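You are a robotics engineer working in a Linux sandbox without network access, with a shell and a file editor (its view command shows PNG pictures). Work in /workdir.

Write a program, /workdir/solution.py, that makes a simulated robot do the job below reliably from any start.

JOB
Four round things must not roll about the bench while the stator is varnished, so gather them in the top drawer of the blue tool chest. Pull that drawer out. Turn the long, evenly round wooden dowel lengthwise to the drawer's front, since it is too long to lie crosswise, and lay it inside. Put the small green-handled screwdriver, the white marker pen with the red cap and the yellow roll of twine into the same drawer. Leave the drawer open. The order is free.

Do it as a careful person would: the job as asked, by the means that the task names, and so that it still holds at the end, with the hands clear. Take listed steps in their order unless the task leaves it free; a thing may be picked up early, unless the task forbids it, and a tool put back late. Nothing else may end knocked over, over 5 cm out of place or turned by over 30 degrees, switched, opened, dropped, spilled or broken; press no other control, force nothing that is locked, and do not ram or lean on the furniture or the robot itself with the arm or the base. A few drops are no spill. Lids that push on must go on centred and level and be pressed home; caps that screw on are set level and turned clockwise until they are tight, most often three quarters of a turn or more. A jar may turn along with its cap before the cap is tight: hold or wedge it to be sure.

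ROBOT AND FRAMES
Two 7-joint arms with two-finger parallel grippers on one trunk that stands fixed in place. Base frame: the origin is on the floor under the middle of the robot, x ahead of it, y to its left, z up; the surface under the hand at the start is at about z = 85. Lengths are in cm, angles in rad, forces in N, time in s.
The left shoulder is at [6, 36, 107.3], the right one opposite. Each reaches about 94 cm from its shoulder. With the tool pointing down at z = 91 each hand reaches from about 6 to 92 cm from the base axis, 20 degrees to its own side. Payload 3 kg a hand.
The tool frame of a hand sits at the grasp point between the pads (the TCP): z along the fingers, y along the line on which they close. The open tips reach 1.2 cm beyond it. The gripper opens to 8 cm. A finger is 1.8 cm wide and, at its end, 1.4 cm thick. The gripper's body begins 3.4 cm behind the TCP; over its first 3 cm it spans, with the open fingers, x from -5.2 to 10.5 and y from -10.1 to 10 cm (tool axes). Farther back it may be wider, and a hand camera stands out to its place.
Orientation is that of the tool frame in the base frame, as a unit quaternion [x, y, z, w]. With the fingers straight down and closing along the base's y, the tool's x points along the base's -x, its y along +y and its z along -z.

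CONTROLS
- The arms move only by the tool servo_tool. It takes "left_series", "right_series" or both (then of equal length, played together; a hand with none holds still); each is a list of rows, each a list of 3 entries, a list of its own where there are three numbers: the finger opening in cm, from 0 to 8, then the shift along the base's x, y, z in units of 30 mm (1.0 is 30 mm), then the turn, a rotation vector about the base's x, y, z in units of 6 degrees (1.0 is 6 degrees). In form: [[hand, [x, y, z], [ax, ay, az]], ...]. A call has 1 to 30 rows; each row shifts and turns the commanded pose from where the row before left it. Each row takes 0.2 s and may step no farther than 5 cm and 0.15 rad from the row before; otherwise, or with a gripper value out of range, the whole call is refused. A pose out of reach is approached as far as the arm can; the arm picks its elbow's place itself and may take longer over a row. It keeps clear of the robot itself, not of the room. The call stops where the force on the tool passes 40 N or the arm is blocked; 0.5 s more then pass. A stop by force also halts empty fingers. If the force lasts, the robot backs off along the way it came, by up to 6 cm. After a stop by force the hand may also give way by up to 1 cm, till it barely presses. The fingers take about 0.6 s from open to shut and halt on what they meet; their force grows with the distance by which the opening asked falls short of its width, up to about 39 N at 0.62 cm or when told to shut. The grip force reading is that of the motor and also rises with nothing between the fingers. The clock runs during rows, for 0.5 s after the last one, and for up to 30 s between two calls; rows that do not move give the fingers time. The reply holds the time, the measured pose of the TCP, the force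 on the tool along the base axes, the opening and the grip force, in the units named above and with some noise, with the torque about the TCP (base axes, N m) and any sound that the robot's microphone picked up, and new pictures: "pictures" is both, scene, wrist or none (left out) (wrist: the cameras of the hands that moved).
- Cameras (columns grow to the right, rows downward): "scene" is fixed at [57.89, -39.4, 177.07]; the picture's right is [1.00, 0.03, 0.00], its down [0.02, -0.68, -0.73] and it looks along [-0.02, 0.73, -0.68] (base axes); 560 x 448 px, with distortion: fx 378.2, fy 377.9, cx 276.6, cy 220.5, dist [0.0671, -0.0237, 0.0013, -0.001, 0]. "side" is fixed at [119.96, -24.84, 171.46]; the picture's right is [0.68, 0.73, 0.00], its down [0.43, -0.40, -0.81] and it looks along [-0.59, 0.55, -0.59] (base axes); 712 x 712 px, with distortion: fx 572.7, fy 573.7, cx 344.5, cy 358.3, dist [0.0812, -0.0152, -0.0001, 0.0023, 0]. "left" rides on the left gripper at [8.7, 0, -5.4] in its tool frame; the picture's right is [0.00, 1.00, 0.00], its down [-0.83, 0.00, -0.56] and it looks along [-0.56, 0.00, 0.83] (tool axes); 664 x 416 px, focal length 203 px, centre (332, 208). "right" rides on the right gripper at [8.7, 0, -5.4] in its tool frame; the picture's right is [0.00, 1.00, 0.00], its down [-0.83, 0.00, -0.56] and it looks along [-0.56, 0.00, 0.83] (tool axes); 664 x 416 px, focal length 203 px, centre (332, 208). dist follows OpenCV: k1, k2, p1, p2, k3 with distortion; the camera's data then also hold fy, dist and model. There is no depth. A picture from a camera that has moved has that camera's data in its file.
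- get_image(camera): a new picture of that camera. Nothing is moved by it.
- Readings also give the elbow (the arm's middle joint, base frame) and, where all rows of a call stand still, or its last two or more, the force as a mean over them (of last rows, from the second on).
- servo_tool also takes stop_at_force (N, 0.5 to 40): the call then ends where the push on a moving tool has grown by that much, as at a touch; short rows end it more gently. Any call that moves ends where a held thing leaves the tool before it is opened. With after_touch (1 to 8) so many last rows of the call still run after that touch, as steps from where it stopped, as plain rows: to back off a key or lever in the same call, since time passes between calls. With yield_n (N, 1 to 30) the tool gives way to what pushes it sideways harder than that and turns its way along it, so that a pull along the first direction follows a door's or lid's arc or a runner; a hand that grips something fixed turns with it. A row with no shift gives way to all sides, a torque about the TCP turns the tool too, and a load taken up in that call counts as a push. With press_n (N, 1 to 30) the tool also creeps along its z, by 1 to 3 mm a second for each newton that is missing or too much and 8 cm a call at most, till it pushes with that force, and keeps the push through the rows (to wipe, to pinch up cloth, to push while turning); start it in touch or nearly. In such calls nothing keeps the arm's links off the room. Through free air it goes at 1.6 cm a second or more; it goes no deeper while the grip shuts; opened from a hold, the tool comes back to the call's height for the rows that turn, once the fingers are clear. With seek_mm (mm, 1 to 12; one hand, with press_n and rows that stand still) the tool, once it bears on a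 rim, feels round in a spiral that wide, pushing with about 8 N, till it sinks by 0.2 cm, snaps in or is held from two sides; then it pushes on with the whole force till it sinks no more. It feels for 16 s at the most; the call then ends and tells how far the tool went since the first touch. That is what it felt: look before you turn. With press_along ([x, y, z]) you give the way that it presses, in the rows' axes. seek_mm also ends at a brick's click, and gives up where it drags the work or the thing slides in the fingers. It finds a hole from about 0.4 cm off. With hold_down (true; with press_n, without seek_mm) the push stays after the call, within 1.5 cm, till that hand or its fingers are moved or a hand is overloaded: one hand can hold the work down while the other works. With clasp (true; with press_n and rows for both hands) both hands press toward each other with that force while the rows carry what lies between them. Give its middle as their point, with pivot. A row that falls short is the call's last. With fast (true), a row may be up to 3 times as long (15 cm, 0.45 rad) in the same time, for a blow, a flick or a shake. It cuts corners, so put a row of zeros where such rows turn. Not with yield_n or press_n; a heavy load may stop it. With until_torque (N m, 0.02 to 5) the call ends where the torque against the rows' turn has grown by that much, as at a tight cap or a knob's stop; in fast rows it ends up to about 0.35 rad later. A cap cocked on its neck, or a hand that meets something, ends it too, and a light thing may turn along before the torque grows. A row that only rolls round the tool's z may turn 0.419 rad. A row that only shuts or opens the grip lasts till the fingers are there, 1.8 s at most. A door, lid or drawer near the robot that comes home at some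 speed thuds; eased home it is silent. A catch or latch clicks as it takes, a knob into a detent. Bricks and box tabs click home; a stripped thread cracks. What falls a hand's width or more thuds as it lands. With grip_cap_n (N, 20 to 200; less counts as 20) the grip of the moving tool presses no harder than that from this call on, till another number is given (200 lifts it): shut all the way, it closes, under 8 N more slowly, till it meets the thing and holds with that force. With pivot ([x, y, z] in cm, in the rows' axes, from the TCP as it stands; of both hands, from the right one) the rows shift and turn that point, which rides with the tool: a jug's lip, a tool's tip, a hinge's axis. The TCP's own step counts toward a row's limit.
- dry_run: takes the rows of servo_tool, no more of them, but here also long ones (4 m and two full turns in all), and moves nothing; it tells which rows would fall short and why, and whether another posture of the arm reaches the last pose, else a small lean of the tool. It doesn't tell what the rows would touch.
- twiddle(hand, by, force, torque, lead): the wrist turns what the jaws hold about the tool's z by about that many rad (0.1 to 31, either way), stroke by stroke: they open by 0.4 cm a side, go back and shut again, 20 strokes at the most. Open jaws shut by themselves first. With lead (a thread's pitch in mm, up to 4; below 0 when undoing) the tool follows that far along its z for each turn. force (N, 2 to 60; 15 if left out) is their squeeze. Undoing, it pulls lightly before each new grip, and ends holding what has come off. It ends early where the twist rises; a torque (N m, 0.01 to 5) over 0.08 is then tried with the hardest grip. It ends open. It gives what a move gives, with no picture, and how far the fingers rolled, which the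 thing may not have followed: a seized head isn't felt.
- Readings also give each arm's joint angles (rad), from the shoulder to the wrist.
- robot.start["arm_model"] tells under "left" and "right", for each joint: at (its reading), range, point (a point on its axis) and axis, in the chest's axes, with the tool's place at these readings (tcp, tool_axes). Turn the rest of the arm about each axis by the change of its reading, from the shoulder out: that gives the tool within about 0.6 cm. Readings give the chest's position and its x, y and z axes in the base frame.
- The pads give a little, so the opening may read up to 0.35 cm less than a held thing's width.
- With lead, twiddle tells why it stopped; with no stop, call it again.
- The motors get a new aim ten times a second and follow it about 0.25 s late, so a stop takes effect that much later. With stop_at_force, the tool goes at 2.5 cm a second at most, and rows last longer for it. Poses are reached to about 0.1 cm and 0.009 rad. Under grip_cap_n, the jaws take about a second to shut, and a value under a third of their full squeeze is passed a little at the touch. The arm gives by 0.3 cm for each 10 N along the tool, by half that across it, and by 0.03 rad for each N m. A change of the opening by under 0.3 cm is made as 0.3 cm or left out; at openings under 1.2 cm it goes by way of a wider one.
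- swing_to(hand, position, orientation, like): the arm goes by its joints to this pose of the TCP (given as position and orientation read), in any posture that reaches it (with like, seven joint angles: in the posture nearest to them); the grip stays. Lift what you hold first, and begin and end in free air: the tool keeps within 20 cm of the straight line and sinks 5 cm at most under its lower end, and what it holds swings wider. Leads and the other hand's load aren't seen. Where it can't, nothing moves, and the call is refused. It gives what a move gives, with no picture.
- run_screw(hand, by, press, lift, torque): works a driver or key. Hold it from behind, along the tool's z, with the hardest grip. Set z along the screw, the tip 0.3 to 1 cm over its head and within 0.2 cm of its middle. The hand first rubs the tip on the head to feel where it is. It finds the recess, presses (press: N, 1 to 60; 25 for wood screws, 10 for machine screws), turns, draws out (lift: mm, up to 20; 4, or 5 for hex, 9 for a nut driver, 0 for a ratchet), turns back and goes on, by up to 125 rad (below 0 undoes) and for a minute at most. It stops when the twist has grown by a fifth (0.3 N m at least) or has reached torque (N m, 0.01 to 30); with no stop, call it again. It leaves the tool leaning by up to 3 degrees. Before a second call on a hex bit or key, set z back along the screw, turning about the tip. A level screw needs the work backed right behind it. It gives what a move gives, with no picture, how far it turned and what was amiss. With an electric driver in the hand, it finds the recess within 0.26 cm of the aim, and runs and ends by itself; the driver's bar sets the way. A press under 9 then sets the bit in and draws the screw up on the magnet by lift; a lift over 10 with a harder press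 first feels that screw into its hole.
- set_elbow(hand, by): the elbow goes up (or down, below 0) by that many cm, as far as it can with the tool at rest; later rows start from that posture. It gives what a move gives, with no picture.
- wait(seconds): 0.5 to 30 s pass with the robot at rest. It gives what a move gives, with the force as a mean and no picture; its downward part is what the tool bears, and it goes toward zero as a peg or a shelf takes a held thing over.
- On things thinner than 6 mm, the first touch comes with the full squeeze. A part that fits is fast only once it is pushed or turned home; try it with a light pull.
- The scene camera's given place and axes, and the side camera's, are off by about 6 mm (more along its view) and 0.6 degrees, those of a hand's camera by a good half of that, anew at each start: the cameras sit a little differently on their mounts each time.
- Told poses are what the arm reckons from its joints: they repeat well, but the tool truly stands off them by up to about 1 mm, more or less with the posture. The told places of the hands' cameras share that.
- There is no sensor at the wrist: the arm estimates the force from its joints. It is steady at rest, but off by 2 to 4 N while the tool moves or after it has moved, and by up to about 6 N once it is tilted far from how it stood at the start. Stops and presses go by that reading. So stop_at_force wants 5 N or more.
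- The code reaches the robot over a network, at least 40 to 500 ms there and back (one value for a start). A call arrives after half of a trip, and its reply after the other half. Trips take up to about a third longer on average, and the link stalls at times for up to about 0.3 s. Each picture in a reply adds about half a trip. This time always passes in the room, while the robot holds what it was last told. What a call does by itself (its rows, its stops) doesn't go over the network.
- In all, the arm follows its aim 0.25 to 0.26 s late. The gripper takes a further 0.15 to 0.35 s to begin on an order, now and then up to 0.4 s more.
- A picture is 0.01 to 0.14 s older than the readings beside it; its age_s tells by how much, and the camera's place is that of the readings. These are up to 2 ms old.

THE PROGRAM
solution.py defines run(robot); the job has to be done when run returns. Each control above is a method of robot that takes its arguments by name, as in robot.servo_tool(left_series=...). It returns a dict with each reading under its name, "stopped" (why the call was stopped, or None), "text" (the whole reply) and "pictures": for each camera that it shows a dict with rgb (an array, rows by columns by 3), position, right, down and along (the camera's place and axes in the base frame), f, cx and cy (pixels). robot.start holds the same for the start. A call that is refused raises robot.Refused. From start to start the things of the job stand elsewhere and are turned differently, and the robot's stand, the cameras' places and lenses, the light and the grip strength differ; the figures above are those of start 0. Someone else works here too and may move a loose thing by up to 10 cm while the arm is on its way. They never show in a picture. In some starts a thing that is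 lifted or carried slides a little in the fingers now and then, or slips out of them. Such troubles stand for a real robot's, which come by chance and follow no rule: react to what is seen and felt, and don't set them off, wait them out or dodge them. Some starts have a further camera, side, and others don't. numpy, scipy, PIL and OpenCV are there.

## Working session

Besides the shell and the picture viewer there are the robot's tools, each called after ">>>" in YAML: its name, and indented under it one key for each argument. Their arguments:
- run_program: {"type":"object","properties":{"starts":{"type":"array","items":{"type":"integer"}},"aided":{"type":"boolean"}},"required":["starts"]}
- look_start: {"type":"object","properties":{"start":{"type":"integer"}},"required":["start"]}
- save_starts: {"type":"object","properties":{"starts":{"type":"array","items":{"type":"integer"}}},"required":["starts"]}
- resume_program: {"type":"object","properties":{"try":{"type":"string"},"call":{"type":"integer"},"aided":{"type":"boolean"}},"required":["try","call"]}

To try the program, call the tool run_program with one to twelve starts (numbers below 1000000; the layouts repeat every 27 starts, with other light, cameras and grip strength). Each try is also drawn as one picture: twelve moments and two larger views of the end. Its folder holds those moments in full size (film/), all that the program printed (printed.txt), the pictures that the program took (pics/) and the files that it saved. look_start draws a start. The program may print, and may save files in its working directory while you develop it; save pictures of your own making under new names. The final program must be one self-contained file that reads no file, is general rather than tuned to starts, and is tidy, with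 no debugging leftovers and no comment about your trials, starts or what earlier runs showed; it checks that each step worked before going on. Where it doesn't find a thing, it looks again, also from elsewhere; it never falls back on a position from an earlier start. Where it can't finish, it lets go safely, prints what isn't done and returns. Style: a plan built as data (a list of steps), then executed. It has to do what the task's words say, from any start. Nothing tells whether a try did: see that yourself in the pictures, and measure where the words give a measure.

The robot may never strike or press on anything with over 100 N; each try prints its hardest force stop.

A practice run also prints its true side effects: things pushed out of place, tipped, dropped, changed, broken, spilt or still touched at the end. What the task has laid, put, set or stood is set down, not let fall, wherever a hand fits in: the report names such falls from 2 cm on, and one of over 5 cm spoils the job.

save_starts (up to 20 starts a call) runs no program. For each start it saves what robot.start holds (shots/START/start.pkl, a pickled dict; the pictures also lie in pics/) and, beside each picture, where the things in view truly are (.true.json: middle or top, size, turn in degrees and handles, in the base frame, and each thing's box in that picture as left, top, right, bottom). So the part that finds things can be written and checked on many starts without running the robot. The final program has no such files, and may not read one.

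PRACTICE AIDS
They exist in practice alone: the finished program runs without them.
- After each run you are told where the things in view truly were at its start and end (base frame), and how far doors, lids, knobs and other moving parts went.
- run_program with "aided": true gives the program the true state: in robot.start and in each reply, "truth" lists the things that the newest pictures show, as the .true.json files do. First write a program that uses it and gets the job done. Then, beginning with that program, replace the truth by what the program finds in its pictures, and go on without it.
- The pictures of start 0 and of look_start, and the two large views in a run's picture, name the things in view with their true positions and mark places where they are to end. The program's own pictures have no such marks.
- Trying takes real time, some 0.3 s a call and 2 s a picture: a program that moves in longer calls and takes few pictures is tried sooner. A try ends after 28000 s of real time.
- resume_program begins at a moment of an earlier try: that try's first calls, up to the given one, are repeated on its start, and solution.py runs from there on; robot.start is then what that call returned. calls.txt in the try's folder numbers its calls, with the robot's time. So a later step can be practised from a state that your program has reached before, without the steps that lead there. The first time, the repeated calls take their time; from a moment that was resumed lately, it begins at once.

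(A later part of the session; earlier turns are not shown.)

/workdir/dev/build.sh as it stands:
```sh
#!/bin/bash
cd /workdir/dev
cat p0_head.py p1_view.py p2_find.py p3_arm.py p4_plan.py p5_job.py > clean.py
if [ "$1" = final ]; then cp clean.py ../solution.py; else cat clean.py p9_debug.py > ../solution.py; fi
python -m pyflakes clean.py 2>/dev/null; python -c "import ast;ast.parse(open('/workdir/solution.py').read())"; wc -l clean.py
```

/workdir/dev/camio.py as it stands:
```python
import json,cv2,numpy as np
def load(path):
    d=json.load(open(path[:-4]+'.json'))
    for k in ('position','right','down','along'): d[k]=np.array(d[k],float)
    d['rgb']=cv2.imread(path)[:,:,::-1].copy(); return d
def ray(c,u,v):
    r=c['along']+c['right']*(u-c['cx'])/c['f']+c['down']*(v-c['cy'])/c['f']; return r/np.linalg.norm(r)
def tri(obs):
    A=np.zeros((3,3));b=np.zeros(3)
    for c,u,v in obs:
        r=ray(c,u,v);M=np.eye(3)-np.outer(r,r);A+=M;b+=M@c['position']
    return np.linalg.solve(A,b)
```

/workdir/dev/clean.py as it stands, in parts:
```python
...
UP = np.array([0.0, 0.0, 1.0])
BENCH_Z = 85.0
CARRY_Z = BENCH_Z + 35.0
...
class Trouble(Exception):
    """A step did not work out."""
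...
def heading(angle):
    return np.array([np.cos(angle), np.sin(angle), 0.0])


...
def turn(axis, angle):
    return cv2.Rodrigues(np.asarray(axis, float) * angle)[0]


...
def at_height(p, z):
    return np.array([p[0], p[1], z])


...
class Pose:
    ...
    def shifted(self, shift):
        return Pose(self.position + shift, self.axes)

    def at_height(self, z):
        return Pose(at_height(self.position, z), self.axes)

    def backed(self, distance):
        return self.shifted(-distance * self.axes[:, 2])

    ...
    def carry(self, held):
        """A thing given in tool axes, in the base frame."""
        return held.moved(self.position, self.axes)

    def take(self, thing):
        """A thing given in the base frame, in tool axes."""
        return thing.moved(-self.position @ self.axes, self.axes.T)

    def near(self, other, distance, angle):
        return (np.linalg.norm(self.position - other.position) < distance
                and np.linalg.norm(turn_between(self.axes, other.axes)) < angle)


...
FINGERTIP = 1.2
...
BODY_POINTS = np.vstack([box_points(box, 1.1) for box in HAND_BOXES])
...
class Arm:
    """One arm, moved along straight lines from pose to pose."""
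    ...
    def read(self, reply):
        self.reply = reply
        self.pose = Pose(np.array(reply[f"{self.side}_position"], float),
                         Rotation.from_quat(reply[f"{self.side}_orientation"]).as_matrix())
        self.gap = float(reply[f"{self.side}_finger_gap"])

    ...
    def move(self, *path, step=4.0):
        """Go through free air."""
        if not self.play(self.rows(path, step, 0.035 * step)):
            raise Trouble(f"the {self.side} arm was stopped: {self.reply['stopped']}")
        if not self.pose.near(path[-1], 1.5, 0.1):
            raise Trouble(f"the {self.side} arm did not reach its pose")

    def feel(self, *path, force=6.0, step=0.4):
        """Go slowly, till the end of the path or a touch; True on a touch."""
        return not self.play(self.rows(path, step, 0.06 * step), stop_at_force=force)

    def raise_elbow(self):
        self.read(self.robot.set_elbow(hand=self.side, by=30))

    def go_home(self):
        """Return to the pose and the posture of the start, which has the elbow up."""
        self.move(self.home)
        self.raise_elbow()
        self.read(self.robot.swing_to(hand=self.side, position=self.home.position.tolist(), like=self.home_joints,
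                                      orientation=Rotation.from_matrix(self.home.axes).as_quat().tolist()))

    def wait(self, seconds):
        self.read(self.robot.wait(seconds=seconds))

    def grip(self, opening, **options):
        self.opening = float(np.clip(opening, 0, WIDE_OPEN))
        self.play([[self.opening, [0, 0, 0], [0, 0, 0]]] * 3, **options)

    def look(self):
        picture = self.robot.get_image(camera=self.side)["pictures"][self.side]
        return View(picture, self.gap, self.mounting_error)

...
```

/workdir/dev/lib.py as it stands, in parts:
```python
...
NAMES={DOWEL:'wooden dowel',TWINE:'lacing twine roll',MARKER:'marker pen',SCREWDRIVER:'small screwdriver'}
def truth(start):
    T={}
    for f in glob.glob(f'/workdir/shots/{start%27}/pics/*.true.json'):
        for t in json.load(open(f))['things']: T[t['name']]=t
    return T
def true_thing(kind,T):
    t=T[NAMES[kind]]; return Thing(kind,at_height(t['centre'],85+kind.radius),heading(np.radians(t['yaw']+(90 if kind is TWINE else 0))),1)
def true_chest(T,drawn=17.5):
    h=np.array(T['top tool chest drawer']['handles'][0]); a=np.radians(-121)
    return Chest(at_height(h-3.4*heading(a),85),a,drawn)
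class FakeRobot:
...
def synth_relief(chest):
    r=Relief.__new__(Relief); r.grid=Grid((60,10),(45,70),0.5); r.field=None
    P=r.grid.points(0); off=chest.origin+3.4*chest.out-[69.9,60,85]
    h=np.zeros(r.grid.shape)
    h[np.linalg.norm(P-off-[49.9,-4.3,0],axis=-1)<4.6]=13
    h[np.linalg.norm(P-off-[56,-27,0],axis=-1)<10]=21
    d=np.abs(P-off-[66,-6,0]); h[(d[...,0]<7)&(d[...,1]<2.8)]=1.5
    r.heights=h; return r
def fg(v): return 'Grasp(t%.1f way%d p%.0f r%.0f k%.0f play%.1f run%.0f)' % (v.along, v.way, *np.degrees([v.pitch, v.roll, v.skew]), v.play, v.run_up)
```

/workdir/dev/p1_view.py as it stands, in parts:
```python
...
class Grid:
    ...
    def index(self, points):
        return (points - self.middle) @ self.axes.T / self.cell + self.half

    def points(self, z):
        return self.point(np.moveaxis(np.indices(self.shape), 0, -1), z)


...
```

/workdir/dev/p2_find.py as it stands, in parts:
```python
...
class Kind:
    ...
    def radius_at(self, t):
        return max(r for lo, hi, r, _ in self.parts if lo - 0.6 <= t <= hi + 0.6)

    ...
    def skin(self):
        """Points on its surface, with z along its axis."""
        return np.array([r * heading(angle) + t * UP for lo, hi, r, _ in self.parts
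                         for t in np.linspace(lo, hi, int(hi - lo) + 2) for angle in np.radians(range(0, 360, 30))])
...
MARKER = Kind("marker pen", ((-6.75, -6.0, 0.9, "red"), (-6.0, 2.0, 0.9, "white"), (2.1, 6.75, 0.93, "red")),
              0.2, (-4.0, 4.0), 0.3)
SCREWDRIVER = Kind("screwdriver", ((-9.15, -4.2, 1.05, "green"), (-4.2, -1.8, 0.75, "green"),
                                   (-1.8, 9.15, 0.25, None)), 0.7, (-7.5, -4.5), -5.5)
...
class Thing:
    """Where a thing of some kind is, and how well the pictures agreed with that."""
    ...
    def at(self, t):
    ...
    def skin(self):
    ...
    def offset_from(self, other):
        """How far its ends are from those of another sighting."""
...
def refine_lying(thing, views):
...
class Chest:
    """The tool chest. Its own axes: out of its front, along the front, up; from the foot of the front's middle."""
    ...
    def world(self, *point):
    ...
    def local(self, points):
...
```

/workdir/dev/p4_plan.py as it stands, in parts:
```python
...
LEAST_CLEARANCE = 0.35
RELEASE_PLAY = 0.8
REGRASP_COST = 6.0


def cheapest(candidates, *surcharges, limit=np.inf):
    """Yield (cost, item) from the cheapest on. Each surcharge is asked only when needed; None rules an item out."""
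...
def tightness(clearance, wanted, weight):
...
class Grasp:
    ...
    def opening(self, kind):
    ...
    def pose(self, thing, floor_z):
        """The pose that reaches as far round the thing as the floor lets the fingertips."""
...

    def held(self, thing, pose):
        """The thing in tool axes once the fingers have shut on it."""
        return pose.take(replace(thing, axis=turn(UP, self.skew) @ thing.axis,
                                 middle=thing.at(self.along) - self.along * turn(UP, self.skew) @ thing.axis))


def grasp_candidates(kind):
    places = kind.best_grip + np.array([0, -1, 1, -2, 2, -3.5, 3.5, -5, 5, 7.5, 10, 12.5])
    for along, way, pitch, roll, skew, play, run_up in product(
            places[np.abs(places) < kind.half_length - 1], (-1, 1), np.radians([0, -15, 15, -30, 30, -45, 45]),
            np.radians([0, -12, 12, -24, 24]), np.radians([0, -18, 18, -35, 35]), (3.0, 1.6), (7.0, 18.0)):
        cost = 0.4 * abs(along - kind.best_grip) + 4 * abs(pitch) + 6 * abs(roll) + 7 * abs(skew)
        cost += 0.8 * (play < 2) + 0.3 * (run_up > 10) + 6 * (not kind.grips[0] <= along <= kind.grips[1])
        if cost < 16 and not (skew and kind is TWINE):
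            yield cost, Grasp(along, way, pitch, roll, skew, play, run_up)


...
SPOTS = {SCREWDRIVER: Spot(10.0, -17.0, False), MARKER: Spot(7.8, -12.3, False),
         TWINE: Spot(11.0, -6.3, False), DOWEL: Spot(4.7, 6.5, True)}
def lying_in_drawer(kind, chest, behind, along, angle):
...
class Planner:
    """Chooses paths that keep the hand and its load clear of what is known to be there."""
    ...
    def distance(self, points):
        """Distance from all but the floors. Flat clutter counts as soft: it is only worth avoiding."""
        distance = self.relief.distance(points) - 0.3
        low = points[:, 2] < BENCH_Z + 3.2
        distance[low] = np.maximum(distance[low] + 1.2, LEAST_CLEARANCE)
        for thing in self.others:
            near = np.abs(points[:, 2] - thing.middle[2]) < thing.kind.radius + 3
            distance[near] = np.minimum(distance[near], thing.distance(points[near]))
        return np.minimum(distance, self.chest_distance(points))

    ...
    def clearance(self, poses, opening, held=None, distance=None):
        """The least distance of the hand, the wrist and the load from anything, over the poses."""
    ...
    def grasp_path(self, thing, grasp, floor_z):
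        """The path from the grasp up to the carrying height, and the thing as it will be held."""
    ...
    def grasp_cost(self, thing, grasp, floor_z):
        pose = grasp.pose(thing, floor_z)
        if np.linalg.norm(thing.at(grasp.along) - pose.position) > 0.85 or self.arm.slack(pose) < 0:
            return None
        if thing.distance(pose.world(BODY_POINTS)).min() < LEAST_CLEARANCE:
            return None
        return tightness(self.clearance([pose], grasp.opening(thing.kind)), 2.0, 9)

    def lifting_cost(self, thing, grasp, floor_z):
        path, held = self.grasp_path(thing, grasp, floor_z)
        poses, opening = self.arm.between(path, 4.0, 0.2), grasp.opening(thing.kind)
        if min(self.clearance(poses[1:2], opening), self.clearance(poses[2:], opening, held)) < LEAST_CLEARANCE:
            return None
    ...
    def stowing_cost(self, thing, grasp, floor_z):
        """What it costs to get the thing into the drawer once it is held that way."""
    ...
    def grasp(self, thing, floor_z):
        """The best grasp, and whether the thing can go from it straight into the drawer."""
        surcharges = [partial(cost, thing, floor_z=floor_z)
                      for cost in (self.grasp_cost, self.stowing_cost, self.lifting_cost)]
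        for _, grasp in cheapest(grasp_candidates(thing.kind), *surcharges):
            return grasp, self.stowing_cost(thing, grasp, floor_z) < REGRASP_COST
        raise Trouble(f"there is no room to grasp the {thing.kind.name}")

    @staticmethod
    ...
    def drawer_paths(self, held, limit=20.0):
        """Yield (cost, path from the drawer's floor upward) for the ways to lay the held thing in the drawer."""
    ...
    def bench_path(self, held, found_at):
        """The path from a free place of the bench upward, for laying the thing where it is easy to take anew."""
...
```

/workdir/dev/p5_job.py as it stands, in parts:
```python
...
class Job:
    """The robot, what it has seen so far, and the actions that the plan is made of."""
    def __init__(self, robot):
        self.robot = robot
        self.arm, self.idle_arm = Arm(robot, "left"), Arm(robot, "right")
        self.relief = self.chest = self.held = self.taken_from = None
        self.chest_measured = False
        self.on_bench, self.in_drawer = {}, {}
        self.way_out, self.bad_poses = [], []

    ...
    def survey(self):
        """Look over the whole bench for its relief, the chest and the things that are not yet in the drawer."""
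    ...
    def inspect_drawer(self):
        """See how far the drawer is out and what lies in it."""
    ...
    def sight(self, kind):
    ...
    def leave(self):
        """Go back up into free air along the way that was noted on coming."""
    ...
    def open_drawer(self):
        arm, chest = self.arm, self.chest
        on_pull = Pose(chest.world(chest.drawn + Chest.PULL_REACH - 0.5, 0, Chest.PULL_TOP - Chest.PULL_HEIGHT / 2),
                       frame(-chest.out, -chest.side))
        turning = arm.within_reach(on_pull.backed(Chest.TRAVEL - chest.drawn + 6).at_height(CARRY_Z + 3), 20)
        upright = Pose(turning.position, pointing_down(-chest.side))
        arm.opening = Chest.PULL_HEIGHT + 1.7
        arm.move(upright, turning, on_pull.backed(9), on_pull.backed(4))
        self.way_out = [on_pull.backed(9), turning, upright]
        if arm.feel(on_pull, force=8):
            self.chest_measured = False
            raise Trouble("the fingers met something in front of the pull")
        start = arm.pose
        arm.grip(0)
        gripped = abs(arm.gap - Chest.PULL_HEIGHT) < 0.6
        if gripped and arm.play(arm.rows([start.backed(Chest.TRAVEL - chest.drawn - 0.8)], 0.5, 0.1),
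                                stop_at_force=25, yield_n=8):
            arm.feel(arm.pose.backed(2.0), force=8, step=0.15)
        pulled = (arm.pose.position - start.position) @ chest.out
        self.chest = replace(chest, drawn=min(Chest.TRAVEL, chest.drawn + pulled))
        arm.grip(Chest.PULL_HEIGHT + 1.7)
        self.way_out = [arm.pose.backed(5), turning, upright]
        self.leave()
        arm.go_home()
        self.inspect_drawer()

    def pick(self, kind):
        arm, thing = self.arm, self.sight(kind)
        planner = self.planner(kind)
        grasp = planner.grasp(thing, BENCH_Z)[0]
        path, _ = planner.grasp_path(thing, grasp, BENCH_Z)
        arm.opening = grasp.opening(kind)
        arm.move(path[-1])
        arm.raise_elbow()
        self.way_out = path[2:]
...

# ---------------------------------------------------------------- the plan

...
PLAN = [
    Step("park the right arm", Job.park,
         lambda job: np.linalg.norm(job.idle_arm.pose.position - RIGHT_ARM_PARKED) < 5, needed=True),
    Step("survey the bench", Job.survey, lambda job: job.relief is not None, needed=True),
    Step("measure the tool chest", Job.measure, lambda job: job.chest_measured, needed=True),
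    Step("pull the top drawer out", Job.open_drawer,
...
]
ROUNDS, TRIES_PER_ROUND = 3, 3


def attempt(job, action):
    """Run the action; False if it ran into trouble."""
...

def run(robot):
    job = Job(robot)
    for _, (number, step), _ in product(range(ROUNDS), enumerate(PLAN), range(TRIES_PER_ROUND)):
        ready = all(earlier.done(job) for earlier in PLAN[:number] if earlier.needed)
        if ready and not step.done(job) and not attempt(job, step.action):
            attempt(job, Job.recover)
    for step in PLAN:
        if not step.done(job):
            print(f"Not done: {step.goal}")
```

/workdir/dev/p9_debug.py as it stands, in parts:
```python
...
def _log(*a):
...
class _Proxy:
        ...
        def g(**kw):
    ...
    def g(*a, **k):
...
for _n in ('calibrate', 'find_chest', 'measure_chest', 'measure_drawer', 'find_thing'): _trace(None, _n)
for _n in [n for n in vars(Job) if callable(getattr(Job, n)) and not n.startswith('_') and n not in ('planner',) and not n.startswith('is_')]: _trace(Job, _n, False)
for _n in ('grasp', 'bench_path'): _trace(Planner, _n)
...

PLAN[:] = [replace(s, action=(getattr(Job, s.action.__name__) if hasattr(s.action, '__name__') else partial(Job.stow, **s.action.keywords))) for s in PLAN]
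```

View /workdir/view/a.png

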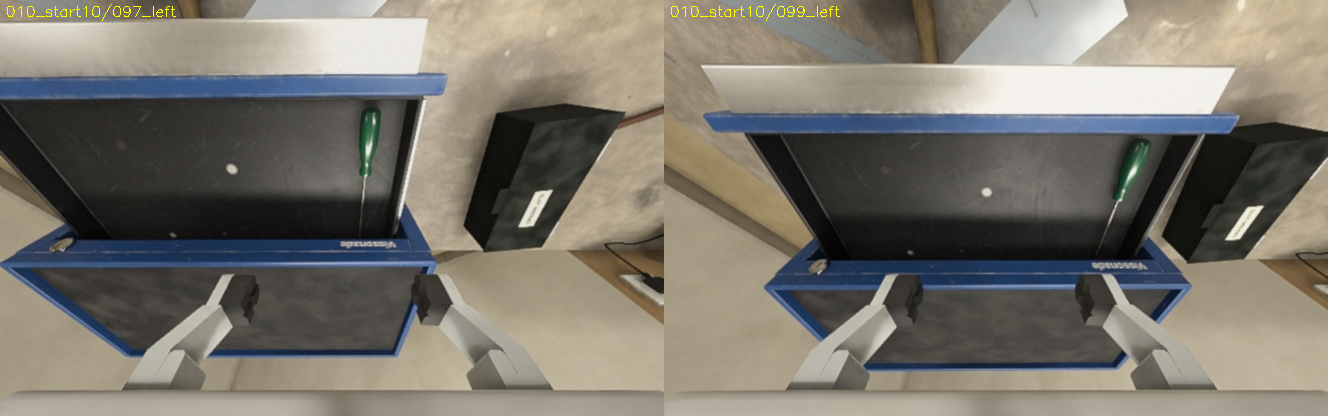

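```bash
cd /workdir/dev && cp p4_plan.py p4_plan.bak && cp p5_job.py p5_job.bak && python - <<'E'
import re
s=open('p4_plan.py').read()
s=s.replace("""    places = kind.best_grip + np.array([0, -1, 1, -2, 2, -3.5, 3.5, -5, 5, 7.5, 10, 12.5])
""","""    places = kind.best_grip + np.append(0, np.outer([1, 2, 3.5, 5, 7.5, 10, 12.5], [-1, 1]))
""")
s=s.replace('''    def held(self, thing, pose):
        """The thing in tool axes once the fingers have shut on it."""
        return pose.take(replace(thing, axis=turn(UP, self.skew) @ thing.axis,
                                 middle=thing.at(self.along) - self.along * turn(UP, self.skew) @ thing.axis))
''','''    def straightened(self, thing, share=1.0):
        """The thing as the shutting fingers turn it."""
        axis = turn(UP, share * self.skew) @ thing.axis
        return replace(thing, axis=axis, middle=thing.at(self.along) - self.along * axis)

    def held(self, thing, pose):
        """The thing in tool axes once the fingers have shut on it."""
        return pose.take(self.straightened(thing))
''')
s=s.replace('''        if thing.distance(pose.world(BODY_POINTS)).min() < LEAST_CLEARANCE:
            return None
        return tightness(self.clearance([pose], grasp.opening(thing.kind)), 2.0, 9)
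''','''        if thing.distance(pose.world(BODY_POINTS)).min() < LEAST_CLEARANCE:
            return None
        if grasp.skew:
            swept = np.vstack([grasp.straightened(thing, share).skin() for share in (0.5, 1.0)])
            if self.distance(np.vstack([swept, swept + FLAT * UP])).min() < 0:
                return None
        return tightness(self.clearance([pose], grasp.opening(thing.kind)), 2.0, 9)
''')
s=s.replace("low = points[:, 2] < BENCH_Z + 3.2","low = points[:, 2] < BENCH_Z + FLAT")
s=s.replace("REGRASP_COST = 6.0\n","REGRASP_COST = 6.0\nFLAT = 3.2\n")
s=s.replace('''        """The best grasp, and whether the thing can go from it straight into the drawer."""
        surcharges = [partial(cost, thing, floor_z=floor_z)
                      for cost in (self.grasp_cost, self.stowing_cost, self.lifting_cost)]
        for _, grasp in cheapest(grasp_candidates(thing.kind), *surcharges):
            return grasp, self.stowing_cost(thing, grasp, floor_z) < REGRASP_COST
        raise Trouble(f"there is no room to grasp the {thing.kind.name}")
''','''        """The best grasp; None if there is no room for any."""
        surcharges = [partial(cost, thing, floor_z=floor_z)
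                      for cost in (self.grasp_cost, self.stowing_cost, self.lifting_cost)]
        return next((grasp for _, grasp in cheapest(grasp_candidates(thing.kind), *surcharges)), None)
''')
open('p4_plan.py','w').write(s)
E
cat > t13.py <<'E'
# marker displaced by up to 10 cm: is there a grasp?
from lib import *
FakeRobot.start['left_joint angles']=[0]*7
arm=Arm(FakeRobot,'left'); rng=np.random.default_rng(int(sys.argv[1])); n=0
for st in range(27):
    T=truth(st); chest=true_chest(T); rel=synth_relief(chest)
    if any(n not in T for n in NAMES.values()): continue
    things={k:true_thing(k,T) for k in SPOTS}; things[SCREWDRIVER]=lying_in_drawer(SCREWDRIVER,chest,10,-17,np.pi)
    for rep in range(2):
        P=Planner(arm,chest,rel,[v for v in things.values() if v.kind is not MARKER],[])
        for _ in range(50):
            m=things[MARKER]; m=Thing(MARKER,m.middle+rng.uniform(5,10)*heading(rng.uniform(0,7)),turn(UP,rng.uniform(-.6,.6))@m.axis)
            if P.distance(m.skin()).min()>=0.35 and rel.distance(m.skin()).min()>0.3: break
        t=time.time(); g=P.grasp(m,85.)
        if g is None or g.skew or g.pitch or not MARKER.grips[0]<=g.along<=MARKER.grips[1]: print(st,m.middle,chest.local(m.middle),fg(g) if g else None,'%.1f'%(time.time()-t),flush=True)
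E
./build.sh && (timeout 550 python t13.py 1 > /tmp/a1.txt 2>&1 & timeout 550 python t13.py 2 > /tmp/a2.txt 2>&1; wait; cat /tmp/a1.txt /tmp/a2.txt)
```

```text
1436 clean.py
0 [35.8  34.67 85.93] [ 42.67 -16.18   0.93] Grasp(t0.3 way1 p15 r0 k0 play3.0 run7) 5.9
1 [34.71 30.9  85.93] [ 46.47 -15.18   0.93] Grasp(t1.3 way-1 p15 r0 k0 play3.0 run7) 12.8
5 [36.77  7.99 85.93] [62.47  2.67  0.93] Grasp(t-1.7 way-1 p0 r0 k18 play3.0 run7) 2.4
11 [33.68 23.42 85.93] [ 53.41 -12.2    0.93] Grasp(t0.3 way1 p15 r0 k0 play3.0 run7) 6.3
13 [28.93 36.87 85.93] [ 46.04 -16.34   0.93] Grasp(t-4.7 way-1 p-15 r0 k-35 play3.0 run7) 1.7
16 [28.42 22.16 85.93] [ 54.62 -11.79   0.93] Grasp(t2.3 way-1 p15 r0 k-18 play3.0 run7) 8.0
16 [32.39 36.19 85.93] [ 40.55 -15.61   0.93] Grasp(t0.3 way-1 p15 r0 k0 play3.0 run7) 7.4
19 [30.97 26.82 85.93] [ 51.89 -16.28   0.93] Grasp(t2.3 way-1 p15 r0 k18 play3.0 run7) 2.6
23 [28.51 29.78 85.93] [ 48.04 -15.63   0.93] Grasp(t3.8 way-1 p15 r0 k0 play3.0 run7) 4.2
25 [38.56  9.56 85.93] [60.21  3.4   0.93] Grasp(t3.8 way1 p0 r0 k-18 play3.0 run7) 6.4
25 [31.3  19.98 85.93] [55.   -8.19  0.93] Grasp(t0.3 way1 p15 r0 k0 play3.0 run7) 8.4
5 [38.55  7.04 85.93] [62.37  4.69  0.93] Grasp(t3.8 way1 p0 r0 k-18 play3.0 run7) 4.7
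9 [32.04 27.34 85.93] [ 50.9  -15.63   0.93] Grasp(t0.3 way1 p15 r0 k0 play3.0 run7) 6.8
12 [31.02 19.96 85.93] [55.17 -8.42  0.93] Grasp(t0.3 way1 p15 r0 k0 play3.0 run7) 6.1
13 [27.79 28.28 85.93] [ 53.99 -12.9    0.93] Grasp(t-4.7 way-1 p-15 r0 k-35 play3.0 run7) 1.6
15 [32.29 28.3  85.93] [ 49.94 -15.91   0.93] Grasp(t0.3 way-1 p15 r0 k0 play3.0 run7) 9.1
16 [27.66 26.65 85.93] [ 51.17 -14.74   0.93] Grasp(t5.3 way-1 p15 r0 k-35 play3.0 run7) 1.7
19 [30.87 26.91 85.93] [ 51.87 -16.41   0.93] Grasp(t0.3 way-1 p15 r0 k0 play3.0 run7) 1.9
20 [47.24  6.92 85.93] [57.99 12.2   0.93] Grasp(t-1.7 way-1 p0 r0 k-18 play3.0 run7) 2.0
22 [68.68 20.97 85.93] [37.49 19.06  0.93] Grasp(t1.3 way-1 p15 r0 k-35 play3.0 run7) 9.6
25 [32.11 19.88 85.93] [54.68 -7.45  0.93] Grasp(t0.3 way1 p15 r0 k0 play3.0 run7) 7.7
25 [39.93  8.13 85.93] [60.72  5.31  0.93] Grasp(t-3.2 way-1 p0 r0 k18 play3.0 run7) 2.9
26 [32.95 35.71 85.93] [ 44.96 -12.3    0.93] Grasp(t0.3 way1 p15 r0 k0 play3.0 run7) 6.0
26 [32.51 32.55 85.93] [ 47.9  -11.05   0.93] Grasp(t0.3 way1 p15 r0 k0 play3.0 run7) 6.2
```

```bash
cd /workdir/dev && python - <<'E'
s=open('p5_job.py').read()
a=s.index("    def pick(self, kind):"); b=s.index("# ---------------------------------------------------------------- the plan")
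s=s[:a]+'''    def hover(self, thing, grasp, planner):
        """Bring the open fingers over the thing, and give its place as seen from there."""
        arm, path = self.arm, planner.grasp_path(thing, grasp, BENCH_Z)[0]
        arm.opening = grasp.opening(thing.kind)
        arm.move(path[-1])
        arm.raise_elbow()
        self.way_out = path[2:]
        if arm.feel(*path[-2:0:-1], force=12, step=1.0):
            self.give_up_on(path[0], f"the hand met something on its way to the {thing.kind.name}")
        seen = refine_lying(thing, [arm.look()])
        # From so near, the picture shows its sides better than its ends.
        seen = replace(seen, middle=seen.at(np.clip((thing.middle - seen.middle) @ seen.axis, -1.5, 1.5)))
        if seen.fit < 0.33 or seen.offset_from(thing) > 1.2:
            self.give_up_on(path[0], f"the {thing.kind.name} is no longer where it was seen")
        return seen

    def pick(self, kind):
        """Take the thing up. One that the fingers had to turn straight is left lying, to be taken anew."""
        arm, thing = self.arm, self.sight(kind)
        planner = self.planner(kind)
        grasp = planner.grasp(thing, BENCH_Z)
        if not grasp:
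            self.survey()
            raise Trouble(f"there is no room to grasp the {kind.name}")
        thing = self.hover(thing, grasp, planner)
        path = planner.grasp_path(thing, grasp, BENCH_Z)[0]
        self.way_out = path[1:]
        if arm.feel(path[0].backed(5), path[0]):
            if not arm.pose.near(path[0], 0.6, 0.1):
                self.give_up_on(path[0], f"the fingers met something beside the {kind.name}")
            arm.move(arm.pose.shifted(0.2 * UP))
        held, self.came_by = grasp.held(thing, arm.pose), path
        arm.grip(0)
        if not self.grips(held):
            arm.grip(grasp.opening(kind))
            self.give_up_on(path[0], f"the fingers missed the {kind.name}")
        if grasp.skew:
            arm.grip(grasp.opening(kind))
        else:
            self.held = held
        self.leave()
        if self.held and not self.grips(held):
            raise Trouble(f"the {kind.name} has slipped")

    def grips(self, held):
        """Whether the fingers stand as far apart as the thing is thick where they hold it."""
        kind = held.kind
        along = np.clip(-held.middle @ held.axis, -kind.half_length, kind.half_length)
        return abs(self.arm.gap + kind.give - 2 * kind.radius_at(along)) < 0.7 and self.arm.gap > 0.2

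    def lay(self, path):
        """Follow the path down till the held thing lies on its floor, let go and rise."""
        arm, kind = self.arm, self.held.kind
        arm.move(path[-1], step=2.5)
        arm.raise_elbow()
        self.way_out = path[2:]
        touched = arm.feel(*path[-2:0:-1], path[0].shifted(0.7 * UP), force=8)
        if touched and not arm.pose.near(path[0], 2.0, 0.15):
            self.give_up_on(path[0], f"the {kind.name} met something on its way down")
        if not touched and not arm.feel(path[0].shifted(-1.5 * UP), force=5, step=0.12):
            self.give_up_on(path[0], f"the {kind.name} did not come to rest")
        self.release()
        self.way_out = [arm.pose.shifted(4 * UP), arm.pose.at_height(CARRY_Z)]
        self.leave()

    def release(self):
        self.arm.grip(2 * self.held.kind.radius + RELEASE_PLAY)
        self.held = None

    def put_down(self, path):
        self.on_bench[self.held.kind] = path[0].carry(self.held)
        self.lay(path)

    def stow(self, kind):
        """Lay the thing in the drawer, by way of a free place of the bench if it needs another grasp for that."""
        for _ in range(4):
            self.pick(kind)
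            if self.held:
                planner = self.planner(kind)
                for _, path in planner.drawer_paths(self.held):
                    self.lay(path)
                    return self.inspect_drawer()
                self.put_down(planner.bench_path(self.held, self.came_by[0].position))

    def withdraw(self):
        self.inspect_drawer()
        self.arm.move(self.arm.home)

    # ---- after trouble

    def give_up_on(self, pose, reason):
        self.bad_poses.append(pose)
        raise Trouble(reason)

    def recover(self):
        """Get back into free air with nothing in the fingers; what is still held goes back where it lay."""
        self.arm.wait(1.0)
        lost = self.held and self.arm.gap < 0.2
        if lost:
            self.on_bench[self.held.kind] = replace(self.held, middle=at_height(self.arm.pose.position, BENCH_Z))
            self.held = None
        self.leave()
        if self.held:
            self.put_down(self.came_by)
        elif lost:
            self.inspect_drawer()

    def let_go(self):
        """The last resort: lower what is held till it rests, open the fingers and rise."""
        arm, self.way_out = self.arm, []
        if self.held:
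            arm.feel(arm.pose.at_height(BENCH_Z + FINGERTIP))
            self.release()
        arm.move(arm.pose.backed(4), arm.pose.backed(4).at_height(CARRY_Z + 5), step=2.0)


'''+s[b:]
s=s.replace("self.relief = self.chest = self.held = self.taken_from = None","self.relief = self.chest = self.held = self.came_by = None")
s=s.replace('''        arm.opening = Chest.PULL_HEIGHT + 1.7
        arm.move(upright, turning, on_pull.backed(9), on_pull.backed(4))
''','''        arm.go_home()
        arm.opening = Chest.PULL_HEIGHT + 1.7
        for pose in (upright, turning):
            arm.move(pose)
            arm.raise_elbow()
        arm.move(on_pull.backed(9), on_pull.backed(4))
''')
s=s.replace('''def run(robot):
    job = Job(robot)
    for _, (number, step), _ in product(range(ROUNDS), enumerate(PLAN), range(TRIES_PER_ROUND)):
        ready = all(earlier.done(job) for earlier in PLAN[:number] if earlier.needed)
        if ready and not step.done(job) and not attempt(job, step.action):
            attempt(job, Job.recover)
''','''def run(robot):
    job = Job(robot)
    for _, (number, step), _ in product(range(ROUNDS), enumerate(PLAN), range(TRIES_PER_ROUND)):
        ready = all(earlier.done(job) for earlier in PLAN[:number] if earlier.needed)
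        if ready and not step.done(job) and not attempt(job, step.action):
            if not any(attempt(job, remedy) for remedy in REMEDIES):
                break
''')
s=s.replace("ROUNDS, TRIES_PER_ROUND = 3, 3\n","ROUNDS, TRIES_PER_ROUND = 3, 3\nREMEDIES = (Job.recover, Job.recover, Job.let_go)\n")
open('p5_job.py','w').write(s)

d=open('p9_debug.py').read()
d=d.replace("""and n not in ('planner',)""","""and n not in ('planner', 'grips', 'give_up_on', 'release')""")
d=d.replace("""PLAN[:] =""","""_rel = Job.release
def _release(self):
    if self.robot.start.get('truth'): self.arm.look(); _log('  belief', self.held.middle)
    _rel(self)
Job.release = _release
REMEDIES = (Job.recover, Job.recover, Job.let_go)
PLAN[:] =""")
open('p9_debug.py','w').write(d)
E
grep -n "stopped in row\|TOUCH" ../runs/010_start1/log.txt | cut -c1-60,150-330 | head; grep -h "stop_': 5" ../runs/010*/log.txt | grep -vc TOUCH;  grep -h "stop_': 5" ../runs/010*/log.txt | wc -l; grep -h "stop_': 5" ../runs/010*/log.txt | sed 's/.*p\[[^]]*\]\[\([^]]*\)\].*gap\([0-9.]*\).*/\2 \1/' | awk '{print $1,$4}' | sort | awk '{printf "%s:%s ",$1,$2}'; ./build.sh
```

```text
53:  #42 t101 n14 {'stop_': 8} p[ 60.36  45.18 109.55][20.858.] stopped in row 9 (left hand): TOUCH; the commanded pose now lies on the row's line, as far along as the tool g
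122:  #72 t185 n14 {'stop_': 5} p[ 50.52  60.15 108.48][ 13. 39. 140.] stopped in row 12 (left hand): TOUCH; the commanded pose now lies on the row's line, as far along as the tool 
182:  #99 t252 n14 {'stop_': 5} p[ 57.76  61.71 108.62][  8.. 138.] stopped in row 9 (left hand): TOUCH; the commanded pose now lies on the row's line, as far along as the tool g
242:  #126 t324 n13 {'stop_': 5} p[ 63.87  60.4  110.1 ][ 6.0. 136.] stopped in row 11 (left hand): TOUCH; the commanded pose now lies on the row's line, as far along as the tool 
327:  #154 t392 n12 {'stop_': 5} p[ 71.04  50.09 109.24][11.0. 134.] stopped in row 4 (left hand): TOUCH; the commanded pose now lies on the row's line, as far along as the tool g
0
48
1.57:23.4 1.57:23.62 1.58:23.39 1.58:23.42 1.58:23.56 1.59:23.39 1.59:23.45 1.60:23.39 1.60:23.4 1.60:23.45 1.60:23.47 1.60:23.5 1.88:23.43 1.90:23.72 1.91:23.48 1.97:23.39 1.98:23.48 1.99:23.34 2.00:1.65 2.00:23.43 2.00:23.48 2.01:23.45 2.01:23.51 2.03:23.5 2.04:23.61 2.72:24.24 2.73:23.75 2.74:23.7 2.74:23.93 2.74:23.97 2.75:23.65 2.75:23.66 2.75:23.76 2.76:23.67 2.76:23.72 2.77:23.65 2.83:24.18 4.56:25.1 4.58:25.04 4.58:25.11 4.59:25.06 4.60:25.08 4.63:25.14 4.68:25.01 4.72:25.15 4.73:25.1 4.73:25.12 4.73:25.66 1471 clean.py
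```

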